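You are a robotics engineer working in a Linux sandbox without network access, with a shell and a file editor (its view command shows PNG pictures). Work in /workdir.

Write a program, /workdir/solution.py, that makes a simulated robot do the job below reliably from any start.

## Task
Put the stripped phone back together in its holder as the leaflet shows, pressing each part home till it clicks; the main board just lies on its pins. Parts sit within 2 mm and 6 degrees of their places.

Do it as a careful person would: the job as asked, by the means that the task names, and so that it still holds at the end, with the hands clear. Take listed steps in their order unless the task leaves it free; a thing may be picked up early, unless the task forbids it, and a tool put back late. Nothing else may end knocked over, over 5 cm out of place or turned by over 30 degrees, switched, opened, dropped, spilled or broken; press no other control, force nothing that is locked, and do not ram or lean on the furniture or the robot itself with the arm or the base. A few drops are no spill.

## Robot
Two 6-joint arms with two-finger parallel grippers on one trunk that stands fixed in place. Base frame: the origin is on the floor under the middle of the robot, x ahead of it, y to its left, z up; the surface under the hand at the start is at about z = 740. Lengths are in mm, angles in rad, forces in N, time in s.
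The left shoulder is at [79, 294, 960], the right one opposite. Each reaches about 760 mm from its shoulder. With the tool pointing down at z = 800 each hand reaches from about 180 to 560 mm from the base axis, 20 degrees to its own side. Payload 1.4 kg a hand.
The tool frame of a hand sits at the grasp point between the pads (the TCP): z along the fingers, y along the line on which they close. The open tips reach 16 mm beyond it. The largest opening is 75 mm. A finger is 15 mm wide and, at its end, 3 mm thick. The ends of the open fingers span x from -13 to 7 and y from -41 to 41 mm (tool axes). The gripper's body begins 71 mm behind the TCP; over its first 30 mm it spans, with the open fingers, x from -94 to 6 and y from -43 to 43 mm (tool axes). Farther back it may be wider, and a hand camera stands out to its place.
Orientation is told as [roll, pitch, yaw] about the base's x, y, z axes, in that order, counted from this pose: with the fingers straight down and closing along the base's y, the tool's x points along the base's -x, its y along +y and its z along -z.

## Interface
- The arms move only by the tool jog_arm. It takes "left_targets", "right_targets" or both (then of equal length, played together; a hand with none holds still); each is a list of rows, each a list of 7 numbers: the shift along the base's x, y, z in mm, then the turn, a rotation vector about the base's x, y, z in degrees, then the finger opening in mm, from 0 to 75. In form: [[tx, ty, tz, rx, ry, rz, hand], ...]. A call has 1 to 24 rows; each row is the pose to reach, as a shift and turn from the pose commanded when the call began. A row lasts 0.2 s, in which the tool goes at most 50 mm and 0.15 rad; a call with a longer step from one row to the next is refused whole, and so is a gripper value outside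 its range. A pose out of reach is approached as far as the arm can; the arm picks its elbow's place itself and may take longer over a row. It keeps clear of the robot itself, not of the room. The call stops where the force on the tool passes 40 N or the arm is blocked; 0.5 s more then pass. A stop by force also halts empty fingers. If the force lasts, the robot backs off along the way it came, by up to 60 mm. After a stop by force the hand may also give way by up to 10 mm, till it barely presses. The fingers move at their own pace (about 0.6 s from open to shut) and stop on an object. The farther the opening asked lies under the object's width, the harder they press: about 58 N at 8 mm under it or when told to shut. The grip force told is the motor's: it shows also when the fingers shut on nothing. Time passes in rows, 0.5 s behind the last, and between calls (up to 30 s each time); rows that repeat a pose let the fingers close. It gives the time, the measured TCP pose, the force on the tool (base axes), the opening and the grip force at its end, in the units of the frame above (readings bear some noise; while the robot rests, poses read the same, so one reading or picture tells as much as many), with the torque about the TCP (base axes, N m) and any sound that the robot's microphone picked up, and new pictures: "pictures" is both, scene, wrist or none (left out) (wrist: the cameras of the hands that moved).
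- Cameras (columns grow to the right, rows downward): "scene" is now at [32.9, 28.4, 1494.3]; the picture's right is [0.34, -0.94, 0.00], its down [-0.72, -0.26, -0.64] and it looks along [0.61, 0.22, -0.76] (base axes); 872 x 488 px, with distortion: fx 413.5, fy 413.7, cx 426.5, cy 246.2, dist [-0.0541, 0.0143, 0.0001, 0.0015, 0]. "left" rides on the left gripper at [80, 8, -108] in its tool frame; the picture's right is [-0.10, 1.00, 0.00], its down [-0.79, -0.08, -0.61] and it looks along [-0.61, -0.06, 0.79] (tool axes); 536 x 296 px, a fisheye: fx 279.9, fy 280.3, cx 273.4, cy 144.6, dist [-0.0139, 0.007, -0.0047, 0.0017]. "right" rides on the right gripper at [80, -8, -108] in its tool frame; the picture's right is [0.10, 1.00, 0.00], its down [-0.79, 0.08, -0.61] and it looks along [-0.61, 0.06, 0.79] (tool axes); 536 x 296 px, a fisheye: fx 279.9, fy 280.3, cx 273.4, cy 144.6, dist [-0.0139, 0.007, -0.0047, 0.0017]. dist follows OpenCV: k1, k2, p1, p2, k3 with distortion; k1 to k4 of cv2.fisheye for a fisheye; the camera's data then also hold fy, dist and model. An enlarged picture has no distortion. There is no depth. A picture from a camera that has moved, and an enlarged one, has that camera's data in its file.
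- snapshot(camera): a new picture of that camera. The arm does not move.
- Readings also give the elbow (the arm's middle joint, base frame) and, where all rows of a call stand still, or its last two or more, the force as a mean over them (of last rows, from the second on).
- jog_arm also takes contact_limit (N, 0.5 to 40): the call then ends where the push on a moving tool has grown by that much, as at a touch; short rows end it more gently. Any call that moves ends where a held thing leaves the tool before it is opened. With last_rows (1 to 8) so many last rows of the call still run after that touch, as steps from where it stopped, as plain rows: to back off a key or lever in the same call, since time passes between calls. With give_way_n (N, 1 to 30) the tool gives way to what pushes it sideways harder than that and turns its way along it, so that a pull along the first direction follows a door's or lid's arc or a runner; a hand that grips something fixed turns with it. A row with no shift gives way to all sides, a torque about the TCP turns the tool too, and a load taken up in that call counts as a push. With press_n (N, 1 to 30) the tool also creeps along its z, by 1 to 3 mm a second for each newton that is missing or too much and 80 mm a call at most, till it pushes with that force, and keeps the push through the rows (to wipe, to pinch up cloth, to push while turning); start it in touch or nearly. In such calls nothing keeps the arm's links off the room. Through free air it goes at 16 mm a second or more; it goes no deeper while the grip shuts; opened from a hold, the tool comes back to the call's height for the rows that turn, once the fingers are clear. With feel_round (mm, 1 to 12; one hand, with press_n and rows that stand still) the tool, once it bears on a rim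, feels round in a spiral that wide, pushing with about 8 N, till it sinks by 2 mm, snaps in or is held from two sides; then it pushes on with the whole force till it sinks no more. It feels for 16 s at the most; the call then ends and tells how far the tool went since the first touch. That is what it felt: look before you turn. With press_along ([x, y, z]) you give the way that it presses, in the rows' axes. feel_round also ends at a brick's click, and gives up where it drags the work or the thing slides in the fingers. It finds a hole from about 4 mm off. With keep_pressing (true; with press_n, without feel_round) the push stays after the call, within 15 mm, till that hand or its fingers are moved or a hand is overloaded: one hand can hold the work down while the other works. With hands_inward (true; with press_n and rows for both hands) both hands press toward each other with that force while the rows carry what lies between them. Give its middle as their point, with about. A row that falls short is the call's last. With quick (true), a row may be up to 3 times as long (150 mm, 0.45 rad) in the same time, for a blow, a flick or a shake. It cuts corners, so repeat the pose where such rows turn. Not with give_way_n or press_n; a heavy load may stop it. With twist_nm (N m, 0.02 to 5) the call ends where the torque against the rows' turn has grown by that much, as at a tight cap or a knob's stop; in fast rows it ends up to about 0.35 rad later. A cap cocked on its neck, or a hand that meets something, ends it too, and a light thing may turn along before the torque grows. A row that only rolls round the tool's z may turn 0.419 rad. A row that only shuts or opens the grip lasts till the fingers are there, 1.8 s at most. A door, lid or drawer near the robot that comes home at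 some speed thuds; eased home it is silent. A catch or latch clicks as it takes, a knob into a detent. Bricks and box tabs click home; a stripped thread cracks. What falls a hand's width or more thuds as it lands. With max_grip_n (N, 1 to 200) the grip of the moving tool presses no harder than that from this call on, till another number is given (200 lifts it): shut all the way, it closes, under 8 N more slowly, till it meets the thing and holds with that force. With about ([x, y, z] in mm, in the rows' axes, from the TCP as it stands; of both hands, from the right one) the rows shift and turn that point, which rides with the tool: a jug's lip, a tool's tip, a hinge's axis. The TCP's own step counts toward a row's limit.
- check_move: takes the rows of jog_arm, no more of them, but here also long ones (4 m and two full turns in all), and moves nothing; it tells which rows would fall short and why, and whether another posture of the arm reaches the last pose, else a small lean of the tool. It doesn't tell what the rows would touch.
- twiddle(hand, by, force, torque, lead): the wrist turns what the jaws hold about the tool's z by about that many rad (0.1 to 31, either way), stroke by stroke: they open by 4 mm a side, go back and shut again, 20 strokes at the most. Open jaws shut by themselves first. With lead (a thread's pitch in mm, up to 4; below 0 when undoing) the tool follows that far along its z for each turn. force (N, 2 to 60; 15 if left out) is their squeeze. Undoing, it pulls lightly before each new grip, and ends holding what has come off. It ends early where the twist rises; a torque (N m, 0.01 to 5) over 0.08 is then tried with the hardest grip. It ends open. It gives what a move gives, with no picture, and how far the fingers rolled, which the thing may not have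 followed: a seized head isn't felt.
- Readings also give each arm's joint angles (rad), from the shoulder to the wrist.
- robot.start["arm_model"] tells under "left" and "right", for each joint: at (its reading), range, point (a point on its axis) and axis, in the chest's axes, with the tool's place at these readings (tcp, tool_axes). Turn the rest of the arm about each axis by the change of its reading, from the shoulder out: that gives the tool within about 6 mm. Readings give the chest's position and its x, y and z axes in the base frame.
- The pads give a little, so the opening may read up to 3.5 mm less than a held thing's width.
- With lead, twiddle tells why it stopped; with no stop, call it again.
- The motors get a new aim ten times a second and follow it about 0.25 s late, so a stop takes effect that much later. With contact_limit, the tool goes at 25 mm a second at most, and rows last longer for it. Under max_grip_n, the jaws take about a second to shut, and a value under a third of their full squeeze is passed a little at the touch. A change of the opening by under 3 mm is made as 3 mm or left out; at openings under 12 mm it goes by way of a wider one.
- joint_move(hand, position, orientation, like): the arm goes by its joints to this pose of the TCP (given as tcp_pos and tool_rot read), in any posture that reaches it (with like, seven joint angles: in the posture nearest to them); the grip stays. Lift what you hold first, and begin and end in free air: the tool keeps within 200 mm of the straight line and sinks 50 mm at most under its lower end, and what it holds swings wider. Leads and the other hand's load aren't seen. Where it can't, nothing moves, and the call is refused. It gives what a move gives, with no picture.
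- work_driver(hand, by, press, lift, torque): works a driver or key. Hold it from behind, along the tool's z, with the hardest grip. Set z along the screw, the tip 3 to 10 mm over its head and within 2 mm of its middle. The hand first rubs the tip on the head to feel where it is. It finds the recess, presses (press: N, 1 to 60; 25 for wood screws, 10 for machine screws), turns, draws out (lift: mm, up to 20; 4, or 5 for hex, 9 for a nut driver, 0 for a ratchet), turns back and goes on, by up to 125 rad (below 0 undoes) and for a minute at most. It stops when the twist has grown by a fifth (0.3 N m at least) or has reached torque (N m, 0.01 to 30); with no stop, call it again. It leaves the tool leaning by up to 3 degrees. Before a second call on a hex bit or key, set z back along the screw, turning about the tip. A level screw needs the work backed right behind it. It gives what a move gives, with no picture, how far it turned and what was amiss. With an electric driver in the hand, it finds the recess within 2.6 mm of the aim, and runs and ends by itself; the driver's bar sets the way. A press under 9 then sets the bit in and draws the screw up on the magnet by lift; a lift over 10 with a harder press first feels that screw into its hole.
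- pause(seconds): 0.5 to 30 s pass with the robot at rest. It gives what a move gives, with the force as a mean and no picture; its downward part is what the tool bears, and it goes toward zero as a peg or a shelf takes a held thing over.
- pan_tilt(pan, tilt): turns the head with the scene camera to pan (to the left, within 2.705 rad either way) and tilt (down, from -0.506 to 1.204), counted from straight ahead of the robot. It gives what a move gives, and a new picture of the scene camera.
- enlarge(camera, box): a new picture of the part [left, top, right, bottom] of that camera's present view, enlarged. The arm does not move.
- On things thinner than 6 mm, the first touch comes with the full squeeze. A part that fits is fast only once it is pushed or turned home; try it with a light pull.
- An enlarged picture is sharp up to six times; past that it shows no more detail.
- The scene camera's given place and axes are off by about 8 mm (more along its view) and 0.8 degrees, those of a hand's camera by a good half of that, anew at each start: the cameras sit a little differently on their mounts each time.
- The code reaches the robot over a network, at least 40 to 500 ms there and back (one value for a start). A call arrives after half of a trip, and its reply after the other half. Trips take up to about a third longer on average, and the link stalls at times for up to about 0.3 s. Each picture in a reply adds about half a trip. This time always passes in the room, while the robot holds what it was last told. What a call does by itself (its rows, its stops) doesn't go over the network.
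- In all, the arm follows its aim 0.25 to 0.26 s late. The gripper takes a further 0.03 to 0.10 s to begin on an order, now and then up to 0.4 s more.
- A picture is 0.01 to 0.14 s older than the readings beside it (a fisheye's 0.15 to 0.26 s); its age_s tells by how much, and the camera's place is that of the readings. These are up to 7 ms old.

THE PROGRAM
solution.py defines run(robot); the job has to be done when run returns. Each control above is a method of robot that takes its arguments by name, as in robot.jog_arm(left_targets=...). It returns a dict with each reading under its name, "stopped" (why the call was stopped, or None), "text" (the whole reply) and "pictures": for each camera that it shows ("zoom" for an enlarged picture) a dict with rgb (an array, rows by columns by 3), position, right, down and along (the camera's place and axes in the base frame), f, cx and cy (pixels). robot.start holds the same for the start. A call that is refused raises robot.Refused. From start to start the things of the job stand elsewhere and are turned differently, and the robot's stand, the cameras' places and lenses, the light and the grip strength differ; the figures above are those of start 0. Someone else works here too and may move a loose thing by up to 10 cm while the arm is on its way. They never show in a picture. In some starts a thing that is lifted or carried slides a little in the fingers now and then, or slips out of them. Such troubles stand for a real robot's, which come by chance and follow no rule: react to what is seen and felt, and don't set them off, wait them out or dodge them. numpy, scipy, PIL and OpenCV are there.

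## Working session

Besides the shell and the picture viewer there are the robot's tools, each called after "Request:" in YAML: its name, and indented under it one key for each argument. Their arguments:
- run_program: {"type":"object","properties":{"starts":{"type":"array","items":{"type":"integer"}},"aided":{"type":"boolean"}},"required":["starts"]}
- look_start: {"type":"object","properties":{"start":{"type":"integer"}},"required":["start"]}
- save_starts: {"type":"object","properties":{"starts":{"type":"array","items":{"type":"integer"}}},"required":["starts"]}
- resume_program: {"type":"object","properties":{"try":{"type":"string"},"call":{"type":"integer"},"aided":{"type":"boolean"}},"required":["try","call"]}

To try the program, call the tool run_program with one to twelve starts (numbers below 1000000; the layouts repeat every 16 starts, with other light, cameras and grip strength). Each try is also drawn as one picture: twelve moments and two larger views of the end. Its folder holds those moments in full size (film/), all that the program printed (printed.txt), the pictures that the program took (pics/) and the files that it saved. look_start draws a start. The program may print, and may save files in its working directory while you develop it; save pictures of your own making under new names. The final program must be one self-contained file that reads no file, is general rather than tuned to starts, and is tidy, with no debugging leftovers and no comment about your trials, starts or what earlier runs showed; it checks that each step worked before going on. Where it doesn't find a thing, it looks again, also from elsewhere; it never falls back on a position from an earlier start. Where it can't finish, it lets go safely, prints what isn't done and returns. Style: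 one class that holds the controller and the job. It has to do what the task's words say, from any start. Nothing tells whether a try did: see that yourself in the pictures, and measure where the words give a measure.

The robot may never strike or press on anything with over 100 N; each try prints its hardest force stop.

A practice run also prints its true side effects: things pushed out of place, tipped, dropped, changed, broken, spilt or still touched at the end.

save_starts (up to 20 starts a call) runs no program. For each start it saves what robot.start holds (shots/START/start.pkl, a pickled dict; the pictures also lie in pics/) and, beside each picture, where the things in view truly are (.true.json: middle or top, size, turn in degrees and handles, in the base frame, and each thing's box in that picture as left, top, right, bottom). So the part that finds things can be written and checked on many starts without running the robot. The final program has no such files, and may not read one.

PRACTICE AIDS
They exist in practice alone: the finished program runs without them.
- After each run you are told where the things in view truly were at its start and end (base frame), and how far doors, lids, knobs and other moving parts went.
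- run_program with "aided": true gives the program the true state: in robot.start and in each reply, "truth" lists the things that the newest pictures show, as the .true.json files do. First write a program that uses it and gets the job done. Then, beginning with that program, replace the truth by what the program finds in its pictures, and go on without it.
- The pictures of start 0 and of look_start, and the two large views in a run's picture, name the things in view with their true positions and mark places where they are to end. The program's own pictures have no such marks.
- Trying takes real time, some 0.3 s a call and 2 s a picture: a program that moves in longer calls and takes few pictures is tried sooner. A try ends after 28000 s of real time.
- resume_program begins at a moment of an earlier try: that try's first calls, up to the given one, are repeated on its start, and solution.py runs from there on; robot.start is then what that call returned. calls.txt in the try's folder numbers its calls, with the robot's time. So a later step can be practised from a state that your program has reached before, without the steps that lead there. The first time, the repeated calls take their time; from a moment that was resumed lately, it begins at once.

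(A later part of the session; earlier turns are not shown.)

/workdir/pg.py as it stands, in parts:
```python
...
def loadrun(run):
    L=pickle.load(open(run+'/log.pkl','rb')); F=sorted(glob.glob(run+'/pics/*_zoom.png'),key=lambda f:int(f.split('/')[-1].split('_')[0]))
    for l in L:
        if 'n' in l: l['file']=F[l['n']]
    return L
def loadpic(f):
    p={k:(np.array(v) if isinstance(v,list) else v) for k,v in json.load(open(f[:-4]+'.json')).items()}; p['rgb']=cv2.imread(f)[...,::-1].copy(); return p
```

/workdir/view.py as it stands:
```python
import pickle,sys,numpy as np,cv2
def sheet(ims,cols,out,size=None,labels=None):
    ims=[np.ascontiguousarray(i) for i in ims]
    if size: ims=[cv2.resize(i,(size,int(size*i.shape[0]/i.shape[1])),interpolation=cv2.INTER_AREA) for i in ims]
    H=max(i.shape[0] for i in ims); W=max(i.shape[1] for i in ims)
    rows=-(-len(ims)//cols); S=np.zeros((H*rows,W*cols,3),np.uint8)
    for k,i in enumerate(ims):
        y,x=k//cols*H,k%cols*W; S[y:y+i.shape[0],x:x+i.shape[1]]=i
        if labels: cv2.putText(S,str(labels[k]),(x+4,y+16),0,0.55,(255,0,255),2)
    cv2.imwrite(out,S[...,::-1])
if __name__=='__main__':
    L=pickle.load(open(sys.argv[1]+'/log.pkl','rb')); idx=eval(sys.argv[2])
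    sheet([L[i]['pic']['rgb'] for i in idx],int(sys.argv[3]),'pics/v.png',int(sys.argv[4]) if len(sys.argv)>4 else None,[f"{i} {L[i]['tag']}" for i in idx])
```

```bash
cd /workdir && cat devlib.py && cat pg.py
```

```text
import numpy as np, pickle, time
from scipy.spatial.transform import Rotation as Ro
np.set_printoptions(precision=2,suppress=True,linewidth=200)
R0=np.diag([-1.,1,-1])
def rv(v): return Ro.from_rotvec(v).as_matrix()
def lg(R): return Ro.from_matrix(R).as_rotvec()
def tool(yaw,lean): return rv([0,0,np.radians(yaw)])@rv([0,-np.radians(lean),0])@R0
def rpy(R): return Ro.from_matrix(R@R0.T).as_euler('xyz')
class Arm:
    def __init__(s,m):
        k=[0,1,3,4,5,6]
        s.at=np.array(m['at'])[k]; s.rng=np.array(m['range'])[k]; s.pt=np.array(m['point'])[k]+[0,0,960]; s.ax=np.array(m['axis'])[k]
        s.tcp=np.array(m['tcp'])+[0,0,960]; s.R=np.array(m['tool_axes']).T
    def fk(s,q,J=False):
        R=np.eye(3);t=np.zeros(3);A=[];P=[]
        for i in range(6):
            A.append(R@s.ax[i]);P.append(R@s.pt[i]+t)
            Ri=rv(s.ax[i]*(q[i]-s.at[i])); t=t+R@(s.pt[i]-Ri@s.pt[i]); R=R@Ri
        p=R@s.tcp+t
        if J: return p,R@s.R,np.array([np.r_[np.cross(a,p-b),a] for a,b in zip(A,P)]).T,P
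        return p,R@s.R
    def ik(s,p,R,q0=None):
        q=s.at.copy() if q0 is None else q0.copy()
        for it in range(100):
            pp,RR,J,_=s.fk(q,True)
            e=np.r_[p-pp,Ro.from_matrix(R@RR.T).as_rotvec()*200]; J[3:]*=200
            if np.linalg.norm(e)<0.05: break
            d=np.linalg.solve(J.T@J+30*np.eye(6),J.T@e); d*=min(1,0.3/np.abs(d).max())
            q=np.clip(q+d,s.rng[:,0],s.rng[:,1])
        return q,np.linalg.norm(e)
class Dev:
    def __init__(s,robot):
        s.r=robot; s.last=robot.start; s.op={h:min(75,robot.start[h+'_opening']) for h in ('left','right')}; s.log=[]; s.npic=0
        s.A={h:Arm(robot.start['arm_model'][h]) for h in s.op}; s.qc={h:s.A[h].at.copy() for h in s.op}
    def pose(s,h):
        return np.array(s.last[h+'_tcp_pos']),Ro.from_euler('xyz',s.last[h+'_tool_rot']).as_matrix()@R0
    def q(s,h): return s.A[h].ik(*s.pose(h),s.qc[h])[0]
    def note(s,h,tag,**kw):
        s.log.append(dict(h=h,tag=tag,qc=s.qc[h].copy(),q=s.q(h),state={k:v for k,v in s.last.items() if k not in('pictures','arm_model','text')},**kw))
    def play(s,h,qs,op=None,**kw):
        op=s.op[h] if op is None else op; s.op[h]=op
        for i in range(0,len(qs),24):
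            p0,R1=s.A[h].fk(s.qc[h]); rows=[]
            for q in qs[i:i+24]:
                p,R=s.A[h].fk(q); rows.append([float(v) for v in np.r_[p-p0,np.degrees(lg(R@R1.T)),op]])
            s.last=s.r.jog_arm(**{h+'_targets':rows},**kw); s.qc[h]=q.copy()
            if s.last['stopped']: print('STOP',s.last['stopped'])
    def go(s,h,p,R,op=None,hold=1):
        q,e=s.A[h].ik(np.array(p,float),R,s.A[h].at); assert e<1 and q[2]>0.45,(p,q,e)
        q0=s.qc[h]; n=int(max(1,np.ceil(np.abs(q-q0).max()/0.06),np.ceil(np.linalg.norm(s.A[h].fk(q0)[0]-p)/25)))
        s.play(h,[q0+(q-q0)*k/n for k in range(1,n+1)]+[q]*hold,op)
    def zoom(s,cam,box,tag='',h=None):
        r=s.r.enlarge(camera=cam,box=[int(round(b)) for b in box]); z=r['pictures']['zoom']
        s.note(h or cam,tag,cam=cam,n=s.npic,truth=r.get('truth')); s.npic+=1
        return z
    def save(s): pickle.dump(s.log,open('log.pkl','wb'))
# photogrammetry with a parametric model
import pickle,sys,json
from geo import *
from view import sheet
from scipy.optimize import least_squares
from scipy.ndimage import map_coordinates
np.set_printoptions(precision=2,suppress=True,linewidth=200)
FILTER=[lambda m0,m1,P,dz,o:True]
def camT(p): return pose(np.array([p['right'],p['down'],p['along']]).T,p['position'])
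def proj(p,T,P):
    Q=apply(T,P); return Q[:,:2]/Q[:,2:]*p['f']+[p['cx'],p['cy']]
def samples(M,p,T,step=8,alledges=False,skip=('finger',)):
    """T: object in camera"""
    A,B=M['V'][M['E'][:,0]],M['V'][M['E'][:,1]]
    a,b=proj(p,T,A),proj(p,T,B); ln=np.linalg.norm(a-b,axis=1); n=np.minimum((ln/step).astype(int),400)
    e=np.repeat(np.arange(len(n)),n); s=(np.arange(len(e))-np.repeat(np.cumsum(n)-n,n)+.5)/n[e]
    P=A[e]+(B-A)[e]*s[:,None]; u=proj(p,T,P); N=((b-a)/np.maximum(ln,1e-9)[:,None])[e][:,::-1]*[1,-1]
    H,W=p['rgb'].shape[:2]; z=apply(T,P)[:,2]; ok=(u>4).all(1)&(u[:,0]<W-5)&(u[:,1]<H-5)&(z>20)
    e,s,P,u,N,z=e[ok],s[ok],P[ok],u[ok],N[ok],z[ok]
    Ti=inv(T); res=[]
    for sg in (-1,1):
        D=np.c_[(u+sg*0.4*N-[p['cx'],p['cy']])/p['f'],np.ones(len(u))]@Ti[:3,:3].T
        res.append(cast(M,Ti[:3,3],D))
    mats=np.array(M['mat']+['bg']); (t0,k0),(t1,k1)=res
    k0=np.where(np.isfinite(t0),k0,-1);k1=np.where(np.isfinite(t1),k1,-1)
    vis=((k0==M['own'][e])&(np.abs(t0-z)<0.8))|((k1==M['own'][e])&(np.abs(t1-z)<0.8))
    vis&=np.minimum(t0,t1)>z-0.8
    m0,m1=mats[k0],mats[k1]
    ok=vis&(((m0!=m1)&FILTER[0](m0,m1,P,np.minimum(np.abs(t0-t1),99),Ti[:3,3]))|alledges)&~np.isin(m0,skip)&~np.isin(m1,skip)
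    return dict(e=e[ok],s=s[ok],P=P[ok],u=u[ok],N=N[ok],m0=m0[ok],m1=m1[ok])
COL=dict(dark=(60,60,62),metal=(170,172,175),mat=(165,152,125),bg=(165,152,125),orange=(215,130,40),pink=(215,150,170),blue=(45,85,175),green=(20,100,60),gold=(180,135,40),white=(215,212,205),cover=(205,105,50),yellow=(225,190,60),gray=(90,90,95),steel=(170,172,175))
F=np.array([[1/3,1/3,1/3],[1,0,-1],[-.5,1,-.5]])
def weights(m0,m1):
    d=np.array([np.array(COL[b])-COL[a] for a,b in zip(m0,m1)],float).reshape(-1,3)@F.T
    sd=np.where(((m0=='metal')|(m1=='metal'))[:,None],[60,12,8.],[30,12,8.])
    w=d/sd**2; w/=np.maximum((w*d).sum(1),1e-9)[:,None]; return w@F
def measure(p,S,rng):
    img=p.setdefault('sm',cv2.GaussianBlur(p['rgb'].astype(np.float32),(0,0),0.8))
    o=np.arange(-rng-1,rng+1.01,0.5); X=(S['u'][:,None]+o[None,:,None]*S['N'][:,None]).astype(np.float32); Tn=(S['N'][:,::-1]*[1,-1]).astype(np.float32)[:,None]
    I=sum(cv2.remap(img,(X+k*Tn)[...,0],(X+k*Tn)[...,1],cv2.INTER_CUBIC,borderMode=cv2.BORDER_REPLICATE) for k in(-2,0,2))/3
    w=weights(S['m0'],S['m1']); free=~w.any(1)|(S['m0']=='steel')|(S['m1']=='steel'); w[free]=1/150; g=np.einsum('nkc,nc->nk',I,w); g=g[:,2:]-g[:,:-2]; o=o[1:-1]; g[free]=np.abs(g[free])
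    k=(g*np.exp(-0.5*(o/rng)**2))[:,1:-1].argmax(1)+1; i=np.arange(len(k))
    for _ in range(2): k=np.clip(k+np.where(g[i,k+1]>g[i,k],1,np.where(g[i,k-1]>g[i,k],-1,0)),1,len(o)-2)
    a,b,c=g[i,k-1],g[i,k],g[i,k+1]; ok=(b>=a)&(b>=c)&(b>0.05)
    return o[k]+0.25*(a-c)/np.minimum(a-2*b+c,-1e-9),ok,b
def dpose(T,x,c=np.zeros(3)):
    R=rot(x[3:]); return T@pose(R,x[:3]+c-R@c)
def overlay(p,S,scale=1.5,g=0.7):
    a=cv2.resize((255*(p['rgb']/255.)**g).astype(np.uint8),None,fx=scale,fy=scale,interpolation=cv2.INTER_CUBIC)
    for u in S['u']: cv2.circle(a,tuple(np.round(((u+.5)*scale-.5)*16).astype(int)),14,(0,255,0),-1,cv2.LINE_AA,4)
    return a
def bundle(make,par,free,pics,Ts,groups,ranges,extra=None,step=8,psig=1.0):
    """pics[i] seen with Ts[groups[i]]"""
    par=dict(par); p0=dict(par)
    for rng in ranges:
        M=build(make(par)); V0=M['V']; dV=[]
        for k in free: dV.append((np.vstack([v for v,_ in make({**par,k:par[k]+.01})])-V0)/.01)
        dV=np.array(dV).reshape(len(free),len(V0),3); rows=[];res=[]
        for p,g in zip(pics,groups):
            T=p.get('off',np.eye(4))@Ts[g]; S=samples(M if extra is None else build(make(par)+extra(p,T)),p,T,step)
            if not len(S['u']): continue
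            d,ok,b=measure(p,S,rng); Q=apply(T,S['P']); N=S['N']
            gq=np.c_[N,-(N*Q[:,:2]).sum(1)/Q[:,2]]*(p['f']/Q[:,2:]); go=gq@T[:3,:3]
            J=np.zeros((len(d),len(free)+6*len(Ts)),np.float32)
            if free:
                Ee=M['E'][S['e']]; dP=dV[:,Ee[:,0]]*(1-S['s'])[None,:,None]+dV[:,Ee[:,1]]*S['s'][None,:,None]
                J[:,:len(free)]=np.einsum('knc,nc->nk',dP,go)
            J[:,len(free)+6*g:len(free)+6*g+6]=np.c_[go,np.cross(S['P'],go)]
            rows.append(J[ok]);res.append(d[ok])
        J=np.vstack(rows).astype(float);r=np.concatenate(res); pr=np.r_[np.full(len(free),1/psig**2),np.tile([.01]*3+[100]*3,len(Ts))]
        x0=np.r_[[p0[k]-par[k] for k in free],np.zeros(6*len(Ts))]; x=np.zeros(J.shape[1])
        for it in range(8):
            w=1/(1+((r-J@x)/max(0.5,rng/4))**2); Hh=J.T@(J*w[:,None])+np.diag(pr); x=np.linalg.solve(Hh,J.T@(w*r)+pr*x0)
        for k,v in zip(free,x): par[k]+=v
        for g in range(len(Ts)): Ts[g]=dpose(Ts[g],x[len(free)+6*g:][:6])
        print('rng',rng,'n',len(r),'med',np.median(np.abs(r-J@x)).round(3))
    sd=np.sqrt(np.diag(inv(Hh)))
    print(', '.join(f'{k}={par[k]:.2f}({s:.2f})' for k,s in zip(free,sd)))
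    return par,Ts
def coarse(M,p,T,rng=40):
    best=None; img=cv2.GaussianBlur(p['rgb'].astype(np.float32),(0,0),2); gx=cv2.Sobel(img,-1,1,0)/8; gy=cv2.Sobel(img,-1,0,1)/8
    S=samples(M,p,T); w=weights(S['m0'],S['m1']); sh=np.mgrid[-rng:rng+1:2,-rng:rng+1:2].reshape(2,-1).T
    c=S['u'].mean(0)
    for sc in (0.97,1,1.03,1.06):
      for a in (-.04,-.02,0,.02,.04):
        u=(S['u']-c)@rot([0,0,a])[:2,:2].T*sc+c; X=np.round(u[::3][None]+sh[:,None]).astype(int); X=np.clip(X,0,[img.shape[1]-1,img.shape[0]-1])
        v=(np.einsum('snc,nc->sn',gx[X[...,1],X[...,0]],w[::3])*S['N'][::3,0]+np.einsum('snc,nc->sn',gy[X[...,1],X[...,0]],w[::3])*S['N'][::3,1])
        v=np.clip(v,-.02,.06).mean(1); k=v.argmax()
        if best is None or v[k]>best[0]: best=(v[k],u+sh[k])
    K=np.array([[p['f'],0,p['cx']],[0,p['f'],p['cy']],[0,0,1]])
    r=least_squares(lambda x:np.r_[(proj(p,dpose(T,x),S['P'])-best[1]).ravel(),x[3:]*300],np.zeros(6))
    return dpose(T,r.x)
import glob
def loadrun(run):
    L=pickle.load(open(run+'/log.pkl','rb')); F=sorted(glob.glob(run+'/pics/*_zoom.png'),key=lambda f:int(f.split('/')[-1].split('_')[0]))
    for l in L:
        if 'n' in l: l['file']=F[l['n']]
    return L
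def loadpic(f):
    p={k:(np.array(v) if isinstance(v,list) else v) for k,v in json.load(open(f[:-4]+'.json')).items()}; p['rgb']=cv2.imread(f)[...,::-1].copy(); return p
```

```bash
cd /workdir && cat fg2.py && cat pm0.py && cat cal2.py && cat reach.py && cat view.py && cat e5.py && cat fm5.py
```

```text
from fm5 import *
def line(v): return np.array(v).reshape(-1,3)
# segments: outer edge, crown, end face, back edge
v0=np.array([6.6,6.8,-6, 6.6,3.1,15,  6.9,2.4,15.8, 6.9,1.4,15.9,  6.5,0,16, 1,0,16, 1,0,16, -3,0,16, -3,0,16, -6,0,14, -6,0,14, -12,0,7, -12,0,7, -22,0,-4, -22,0,-4, -40,0,-23.])
def pts(v,op):
    S=line(v).reshape(-1,2,3); P=[];D=[]
    for sg in(-1,1):
        for (a,b),n in zip(S,[14,3,6,5,5,6,6,8]):
            t=np.linspace(.08,.92,n)[:,None]; m=np.array([1,sg,1]); P.append((a+(b-a)*t+[0,op/2,0])*m); D.append(np.tile((b-a)*m*sg,(n,1)))
    return np.vstack(P),np.vstack(D)
def meas(p,T,v,rng):
    P,D=pts(v,p['op']); u=proj(p,T,P); d=proj(p,T,P+D*.01)-u; d/=np.linalg.norm(d,axis=1)[:,None]; N=d[:,::-1]*[-1,1]
    S=dict(u=u,N=N,m0=np.array(['dark']*len(u)),m1=np.array(['mat']*len(u))); o,ok,b=measure(p,S,rng)
    ok&=(u>6).all(1)&(u<530).all(1); return u+o[:,None]*N,N,ok,b
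if __name__=='__main__':
    G=[]
    for s in range(5):
        L=[l for l in loadrun(f'runs/009_start{s}') if l['tag']=='fing']
        for k in(0,3):
            ps=[]
            for l in L[k:k+3]: p=loadpic(l['file']); p['op']=l['state'][l['cam']+'_opening']; ps.append(p)
            T=inv(camT(p))@toolT(l); best=None
            img=[cv2.GaussianBlur(np.log(p['rgb'].mean(2).astype(np.float32)+10),(0,0),1.5) for p in ps]
            for dx in np.arange(-9,9.1,1):
              for dy in np.arange(-12,9.1,1):
                for dz in (-8,-4,0,4,8):
                    T2=pose(t=[dx,dy,dz])@T; sc=0
                    for p,im in zip(ps,img):
                        P,D=pts(v0,p['op']); u=proj(p,T2,P); d=proj(p,T2,P+D*.01)-u; d/=np.linalg.norm(d,axis=1)[:,None]; N=d[:,::-1]*[-1,1]
                        f=lambda u:im[np.clip(u[:,1].astype(int),0,535),np.clip(u[:,0].astype(int),0,535)]
                        sc+=np.clip(f(u+4*N)-f(u-4*N),-.5,.5).mean()
                    if best is None or sc>best[0]: best=(sc,T2)
            G.append([ps,T,best[1]]); print(best[0],(best[1]-T)[:3,3])
    v=v0.copy(); sd=np.array([3,3,.01,3,1,1, .3,.3,1,.3,.3,1, 1,.1,.01]+[.01,.1,2]*11)
    for rng in (10,6,4,3,3):
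        Ms=[[meas(p,g[2],v,rng) for p in g[0]] for g in G]
        def res(x):
            vv=v0+x[:48]*sd; r=[x[:48]]
            for k,(g,M) in enumerate(zip(G,Ms)):
                T=dpose(g[2],x[48+6*k:][:6]*[1,1,1,.01,.01,.01]); E=inv(g[1])@T; C=inv(T)[:3,3]-inv(g[1])[:3,3]
                r.append(np.r_[C/3,Ro.from_matrix(E[:3,:3]).as_rotvec()/.006])
                for p,(u,N,ok,b) in zip(g[0],M):
                    e=((proj(p,T,pts(vv,p['op'])[0])-u)*N).sum(1)[ok]/.5; r.append(np.sign(e)*np.sqrt(2*np.log1p(e*e/2)))
            return np.concatenate(r)
        R=least_squares(res,np.r_[(v-v0)/sd,np.zeros(60)],max_nfev=8); x=R.x; v=v0+x[:48]*sd
        for k,g in enumerate(G): g[2]=dpose(g[2],x[48+6*k:][:6]*[1,1,1,.01,.01,.01])
        print(rng,np.median(np.abs(R.fun))*.5)
    print(line(v))
    for g in G: print(inv(g[2])[:3,3],inv(g[2])[:3,3]-inv(g[1])[:3,3],Ro.from_matrix((inv(g[1])@g[2])[:3,:3]).as_rotvec()*1e3)
    sheet([overlay(p,dict(u=proj(p,g[2],pts(v,p['op'])[0])),1.2) for g in G[2:4] for p in g[0]],3,'pics/v.png')
from fm5 import *
import pg,io,contextlib
pg.FILTER[0]=lambda *a:True
TR=dict(board=(464,155,-80,754),shield=(535,80,-58,754),camera=(595,80,-108,754),ear=(600,-130,-78,754),port=(540,-133,-160,754),spk=(480,-130,-65,754),motor=(475,80,-90,754),bat=(560,-210,-106,754),cover=(578,165,-90,746))
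SZ=dict(board=(48,22,1.5,'green'),shield=(30,18,4,'steel'),camera=(18,16,6,'steel'),ear=(20,11,6,'white'),port=(16,15,6,'blue'),spk=(14,17,6,'dark'),motor=(12,12,6,'gold'),bat=(44,52,7,'dark'),cover=(58,128,10,'cover'))
def TP(n): x,y,a,z=TR[n]; return pose(rot([0,0,np.radians(a)]),[x,y,z])
if __name__=='__main__':
    L=pickle.load(open('runs/005_start0/log.pkl','rb')); L9=loadrun('runs/009_start0'); ims=[]
    for n,p in [('spk',L[16]['pic']),('port',L[18]['pic']),('ear',L[20]['pic']),('motor',L[46]['pic']),('camera',L[50]['pic']),('bat',loadpic(L9[20]['file'])),('board',loadpic(L9[7]['file'])),('cover',loadpic(L9[8]['file']))]:
        w,l,h,c=SZ[n]; mk=lambda q:[(prism(disc(0,0,6,24) if n=='motor' else rect(0,0,w,l),0,h),c)]
        T=coarse(build(mk(0)),p,inv(camT(p))@TP(n),130 if p['f']>1200 else 60)
        with contextlib.redirect_stdout(io.StringIO()): _,(T,)=bundle(mk,{},[],[p],[T],[0],[12,8,5,3])
        s=max(w,l)*.58; g=np.linspace(-s,s,600); X,Y=np.meshgrid(g,-g)
        u=proj(p,T,np.c_[X.ravel(),Y.ravel(),np.full(X.size,h)]).reshape(600,600,2).astype(np.float32)
        im=cv2.remap(p['rgb'],u[...,0],u[...,1],cv2.INTER_CUBIC); im=(255*(im/255.)**.75).astype(np.uint8); st=2 if s<15 else 5 if s<40 else 10
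        for v in np.arange(-(s//st)*st,s,st):
            k=int((v+s)/2/s*599); cv2.putText(im,f'{v:.0f}',(k-6,12),0,.4,(0,0,0)); cv2.putText(im,f'{-v:.0f}',(0,k+4),0,.4,(0,0,0))
            for v2 in np.arange(-(s//st)*st,s,st): cv2.circle(im,(k,int((v2+s)/2/s*599)),1,(255,0,255),-1)
        ims.append(im)
    sheet(ims,3,'pics/v.png')
from fm5 import *
import devlib as dl
par,Ts=pickle.load(open('fm5.pkl','rb')); k=0
for run in ['runs/006_start0','runs/006_start3']:
    st=int(run.split('start')[1]); A=dl.Arm(pickle.load(open(f'shots/{st}/start.pkl','rb'))['arm_model']['right']); O=[]
    for l in loadrun(run):
        if l['tag']!='geo': continue
        p=loadpic(l['file']); O.append((l['q'],inv(toolT(l))@camT(p),Ts[k],l['qc'],l['state'])); k+=1
    M=O[0][1]
    def res(x,use):
        x=x*use; r=[]
        for q,_,T,qc,_ in O:
            p,R=A.fk(q+x[:6]+x[24:30]*np.tanh((qc-q)/.003)); E=inv(dpose(TF,x[12:18]))@dpose(pose(R,p)@M,x[6:12])@T
            c=inv(T)[:3,3]*[1,1,0]+[0,0,30]
            r.append(np.r_[apply(E,c)-c,dl.lg(E[:3,:3])*200])
        return np.array(r)
    sd=np.r_[[.04]*6,[4]*3,[.008]*3,[.5,.5,1.5,.001,.001,.005],[.02]*6,[.005]*6,[.02]*6]
    use=np.zeros(36); use[list(range(18))+list(range(24,30))]=1
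    x=least_squares(lambda x:np.r_[res(x*sd,use).ravel()/.5,x],np.zeros(36),loss='soft_l1').x*sd
    print(x[:6]*1e3,x[6:9],x[9:12]*1e3,x[12:15],x[24:30]*1e3)
    for o,r in zip(O,res(x,use)): print(o[0],r,o[1][:3,3],(np.array(o[4]['right_joint angles'])[[0,1,3,4,5,6]]-o[0])*1e3)
from devlib import *
st=pickle.load(open('shots/0/start.pkl','rb')); A={h:Arm(st['arm_model'][h]) for h in('left','right')}
def tip(R):
    P=np.array([[6.5,0,16],[-3,0,16.]]); return P[np.argmin((P@R.T)[:,2])]
def row(h,x,y,z,yaw,leans):
    out=''
    for l in leans:
        R=tool(yaw,l); q,e=A[h].ik(np.array([x,y,z])-R@tip(R),R,np.array([.3*(1 if h=='right' else -1),.8,1.3,.8,1.57,np.radians(-yaw)*.9]))
        out+=f' | {l:3d}: '+(f'q2 {q[2]:.2f} q3 {q[3]:.2f} q5 {q[5]:+.2f}' if e<.5 else f'   --- {e:5.1f}          ')
    return out
pick=dict(board=(464,155,-80),shield=(535,80,-58),camera=(595,80,-108),ear=(600,-130,-78),port=(540,-133,-160),spk=(480,-130,-65),motor=(475,80,-90),bat=(560,-210,-106),cover=(578,165,-90))
seat=dict(board=(0,28.5),shield=(0,28.5),camera=(-15,51.4),ear=(13,54),port=(0,-52),spk=(17.5,-51),motor=(-17.5,-52),bat=(0,-13),cover=(0,0))
for dy in(0,-50):
  for n,(x,y,a) in pick.items():
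    h='left' if y>0 else 'right'; s=1 if y>0 else -1; X,Y=seat[n]
    if dy and s<0: continue
    for yaw,ls in ((90*s,(-15,-22,-28,-34)),(0,(10,20,30,40))):
        print(f'{n:7s}{h[0]} {yaw:4d} pick ',row(h,x,y+dy,775,yaw+a+90,ls)); print(f'{"":13s} place',row(h,530+Y,-25-X+dy,800,yaw,ls))
import pickle,sys,numpy as np,cv2
def sheet(ims,cols,out,size=None,labels=None):
    ims=[np.ascontiguousarray(i) for i in ims]
    if size: ims=[cv2.resize(i,(size,int(size*i.shape[0]/i.shape[1])),interpolation=cv2.INTER_AREA) for i in ims]
    H=max(i.shape[0] for i in ims); W=max(i.shape[1] for i in ims)
    rows=-(-len(ims)//cols); S=np.zeros((H*rows,W*cols,3),np.uint8)
    for k,i in enumerate(ims):
        y,x=k//cols*H,k%cols*W; S[y:y+i.shape[0],x:x+i.shape[1]]=i
        if labels: cv2.putText(S,str(labels[k]),(x+4,y+16),0,0.55,(255,0,255),2)
    cv2.imwrite(out,S[...,::-1])
if __name__=='__main__':
    L=pickle.load(open(sys.argv[1]+'/log.pkl','rb')); idx=eval(sys.argv[2])
    sheet([L[i]['pic']['rgb'] for i in idx],int(sys.argv[3]),'pics/v.png',int(sys.argv[4]) if len(sys.argv)>4 else None,[f"{i} {L[i]['tag']}" for i in idx])
def run(robot):
    D=Dev(robot)
    T={t['name']:t for t in robot.start['truth']} if 'truth' in robot.start else {}
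    D.go('left',[280,350,960],tool(0,0)); D.go('right',[280,-400,960],tool(0,0))
    r=robot.pan_tilt(pan=-0.05,tilt=0.97); p=r['pictures']['scene']
    for t in r.get('truth',[]): T[t['name']]=t
    print(list(T), T[list(T)[0]])
    def px(P):
        d=np.array(P)-p['position']; return np.array([d@p['right'],d@p['down']])/(d@p['along'])*p['f']+[p['cx'],p['cy']]
    mid=lambda n:np.array([t for k,t in T.items() if n in k][0]['centre'])
    c=px(mid('job board'))
    for dx,w in [(0,300),(-70,170),(70,170)]:
        D.zoom('scene',[c[0]+dx-w/2,c[1]-w*.28,c[0]+dx+w/2,c[1]+w*.28],'scene',h='left')
    def over(h,P,cands,z=825):
        for y,l in cands:
            pp=np.r_[P[:2],z]+tool(y,l)@[0,0,-8]*[1,1,0]
            q,e=D.A[h].ik(pp,tool(y,l),D.A[h].at)
            if e<.5 and q[2]>.6 and abs(q[5])<1.95: D.go(h,pp,tool(y,l),hold=2); return True
        print('none',h,P)
    for h,s,names in [('left',1,['motor','main board','cover','camera','shield']),('right',-1,['loudspeaker','port','earpiece','battery'])]:
        W=[163,20,383,240]
        D.go(h,[450,s*200,900],tool(s*60,-25))
        over(h,np.array([470,-260 if s<0 else 130]),[(s*y,-28) for y in(70,60,50,40,30)],850)
        for op in (75,45,20):
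            D.play(h,[D.qc[h]]*5,op); D.zoom(h,[183,70,373,260],'fing')
        D.play(h,[D.qc[h]]*2,75)
        for n in names:
            if over(h,mid(n),[(s*y,l) for l in(-28,-34) for y in(90,75,60,45)]): D.zoom(h,W if n in('cover',) else [193,45,353,205],n)
        if over(h,mid('frame'),[(s*y,l) for l in(-28,-34) for y in(90,75,60,45)],850): D.zoom(h,W,'frame')
        D.go(h,[450,s*200,900],tool(s*30,0))
        for n in names:
            if over(h,mid(n),[(0,l) for l in(5,10,15,20,25,30)],820): D.zoom(h,[163,0,383,220] if n in('cover',) else [193,0,353,160],'A'+n)
        D.go(h,[400,s*200,900],tool(0,0)); D.go(h,[280,s*380,960],tool(0,0))
    D.save()
from fm import *
import pg
par,_=pickle.load(open('fm3.pkl','rb'))
exec(open('fm3.py').read().split("def frame2")[1].split("pics=")[0].join(["def frame2",""]))
par.update(camx=-15,camy=52,camw=18.6,camh=16.6,earx=13,eary=54.5,scamy=46.3,seary=51.3,pinky=28.7,rl=124,rh=2.8)
def has(m0,m1,*n): return np.isin(m0,n)|np.isin(m1,n)
def steep(P,o): d=o-P; return d[:,2]/np.linalg.norm(d,axis=1)>0.9
def junction(m0,m1,P,dz,o): return (dz<0.5)&~has(m0,m1,'orange')&~steep(P,o)&((np.abs(P[:,2]-par['zf'])<0.45)|(P[:,2]<0.1)|(has(m0,m1,'metal')&(P[:,2]<14)))
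pg.FILTER[0]=lambda m0,m1,P,dz,o:~junction(m0,m1,P,dz,o)
TF=pose(rot([0,0,-np.pi/2]),[530,-25,746])
fing=lambda p,T:fingers(p,T,p['op'])
if __name__=='__main__':
    pics=[];Ts=[]
    for run in ['runs/006_start0','runs/006_start3']:
        for l in loadrun(run):
            if l['tag']!='geo': continue
            p=loadpic(l['file']); p['tool']=inv(camT(p))@toolT(l); p['op']=l['state']['right_opening']; p['q']=l['q']
            T=inv(camT(p))@TF; T=coarse(build(frame(par)+fing(p,T)),p,T,50); T=coarse(build(frame(par)+fing(p,T)),p,T,6)
            pics.append(p);Ts.append(T)
    p2,Ts=bundle(frame2,par,[],pics,Ts,range(len(Ts)),[6,4,4,3],fing,step=6)
    free=[k for k in par if k not in ['bw','bl','zbody','rt','rc','rch','wv','bv','wc','pr2']]
    p2,Ts=bundle(frame2,par,free,pics,Ts,range(len(Ts)),[3,3,3,2],fing,step=6); par.update(p2)
    pickle.dump((par,Ts),open('fm5.pkl','wb'))
    for T,p in zip(Ts,pics):
        W=camT(p)@T; print(p['q'],W[:3,3]-[530,-25,746],np.degrees(Ro.from_matrix(W[:3,:3]@rot([0,0,np.pi/2])).as_rotvec()))
```

View /workdir/start0/pics/000_scene.png

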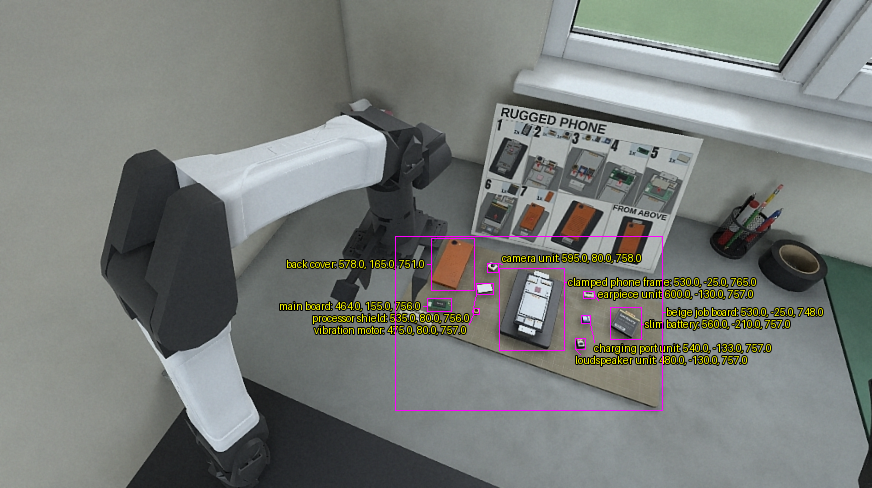

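```bash
cd /workdir && ls runs runs/009_start0 pics && cat runs/009_start0/calls.txt | head -30; python3 -c "
import pickle
s=pickle.load(open('shots/0/start.pkl','rb'))
print(s.keys()); print(s['arm_model'])
print({k:v for k,v in s['pictures']['left'].items() if k!='rgb'})
"
```

```text
pics:
m0.png
m1.png
m2.png
m3.png
v.png
v1.png
v2.png
v3.png

runs:
002_start0
003_start14
004_start0
005_start0
006_start0
006_start3
007_start0
007_start3
009_start0
009_start1
009_start2
009_start3
009_start4

runs/009_start0:
calls.txt
film
film.png
log.pkl
pics
printed.txt
solution.py
1 2.6 s jog_arm
2 4.2 s jog_arm
3 5.5 s pan_tilt
4 5.7 s enlarge
5 5.8 s enlarge
6 5.9 s enlarge
7 11.1 s jog_arm
8 13.3 s jog_arm
9 14.9 s jog_arm
10 15.0 s enlarge
11 16.8 s jog_arm
12 16.9 s enlarge
13 18.7 s jog_arm
14 18.8 s enlarge
15 20.3 s jog_arm
16 23.1 s jog_arm
17 23.2 s enlarge
18 25.0 s jog_arm
19 25.1 s enlarge
20 29.6 s jog_arm
21 29.6 s enlarge
22 32.5 s jog_arm
23 32.6 s enlarge
24 37.5 s jog_arm
25 39.6 s jog_arm
26 39.7 s enlarge
27 42.0 s jog_arm
28 42.1 s enlarge
29 45.6 s jog_arm
30 45.7 s enlarge
dict_keys(['stopped', 'text', 'time', 'left_tcp_pos', 'left_tool_rot', 'left_contact_force', 'left_torque', 'left_opening', 'left_gripper_force', 'left_joint angles', 'left_elbow', 'right_tcp_pos', 'right_tool_rot', 'right_contact_force', 'right_torque', 'right_opening', 'right_gripper_force', 'right_joint angles', 'right_elbow', 'chest position', 'chest axes', 'head pan, tilt', 'pictures', 'arm_model'])
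{'left': {'at': [0.29322, 0.24993, 0.0, 1.5886, 1.3001, 1.55631, 0.28484], 'range': [[-2.58309, 3.01942], [-1.53589, 2.05949], [0.0, 0.0], [0.03491, 3.05433], [-1.53589, 1.53589], [0.03491, 3.10669], [-2.05949, 2.05949]], 'point': [[60.0, 300.0, -40.9], [79.1, 294.2, 0.0], [79.1, 294.2, 0.0], [141.7, 275.3, 255.8], [383.0, 202.4, 248.8], [421.1, 191.0, 174.9], [383.2, 201.9, 139.5]], 'axis': [[0.0, 0.0, -1.0], [0.2891, 0.9573, 0.0], [0.0, 0.0, 0.0], [0.2891, 0.9573, 0.0], [0.2891, 0.9573, 0.0], [0.9573, -0.2891, 0.0029], [0.0014, 0.0148, 0.9999]], 'slides': [False, False, False, False, False, False, False], 'tcp': [339.0, 200.3, 8.6], 'tool_axes': [[-1.0, 0.0085, 0.0013], [0.0085, 0.9999, -0.0148], [-0.0014, -0.0148, -0.9999]]}, 'right': {'at': [-0.49044, 0.10594, 0.0, 1.62508, 1.41005, 1.57394, -0.47997], 'range': [[-2.58309, 3.01942], [-1.53589, 2.05949], [0.0, 0.0], [0.03491, 3.05433], [-1.53589, 1.53589], [0.03491, 3.10669], [-2.05949, 2.05949]], 'point': [[60.0, -300.0, -40.9], [77.7, -309.4, 0.0], [77.7, -309.4, 0.0], [102.3, -322.5, 262.5], [324.1, -441.0, 282.7], [359.0, -459.6, 208.7], [324.1, -441.1, 173.4]], 'axis': [[0.0, 0.0, 1.0], [0.471, 0.8821, 0.0], [0.0, 0.0, 0.0], [0.471, 0.8821, 0.0], [0.471, 0.8821, 0.0], [-0.8821, 0.471, -0.0006], [-0.0009, -0.003, -1.0]], 'slides': [False, False, False, False, False, False, False], 'tcp': [280.0, -441.0, 42.4], 'tool_axes': [[-0.9999, 0.0105, 0.0009], [0.0105, 0.9999, -0.003], [-0.0009, -0.003, -1.0]]}}
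{'position': array([ 260. ,  211.3, 1076.3]), 'right': array([ 0.1069,  0.9942, -0.0146]), 'down': array([ 0.7881, -0.0758,  0.6109]), 'along': array([ 0.6062, -0.0768, -0.7916]), 'f': 279.9, 'cx': 273.4, 'cy': 144.6, 'fy': 280.3, 'dist': array([-0.0139,  0.007 , -0.0047,  0.0017]), 'model': 'fisheye', 'age_s': 0.218}
```

```bash
cd /workdir && cat > t3.py <<'E'
from pg import *
L=[l for l in loadrun(sys.argv[1]) if 'file' in l]
idx=eval(sys.argv[2])
sheet([loadpic(L[i]['file'])['rgb'] for i in idx],int(sys.argv[3]),'pics/v.png',int(sys.argv[4]),[f"{i} {L[i]['tag']}" for i in idx])
E
python3 t3.py runs/009_start0 "range(3,26)" 6 320
```

```text
(no output)
```

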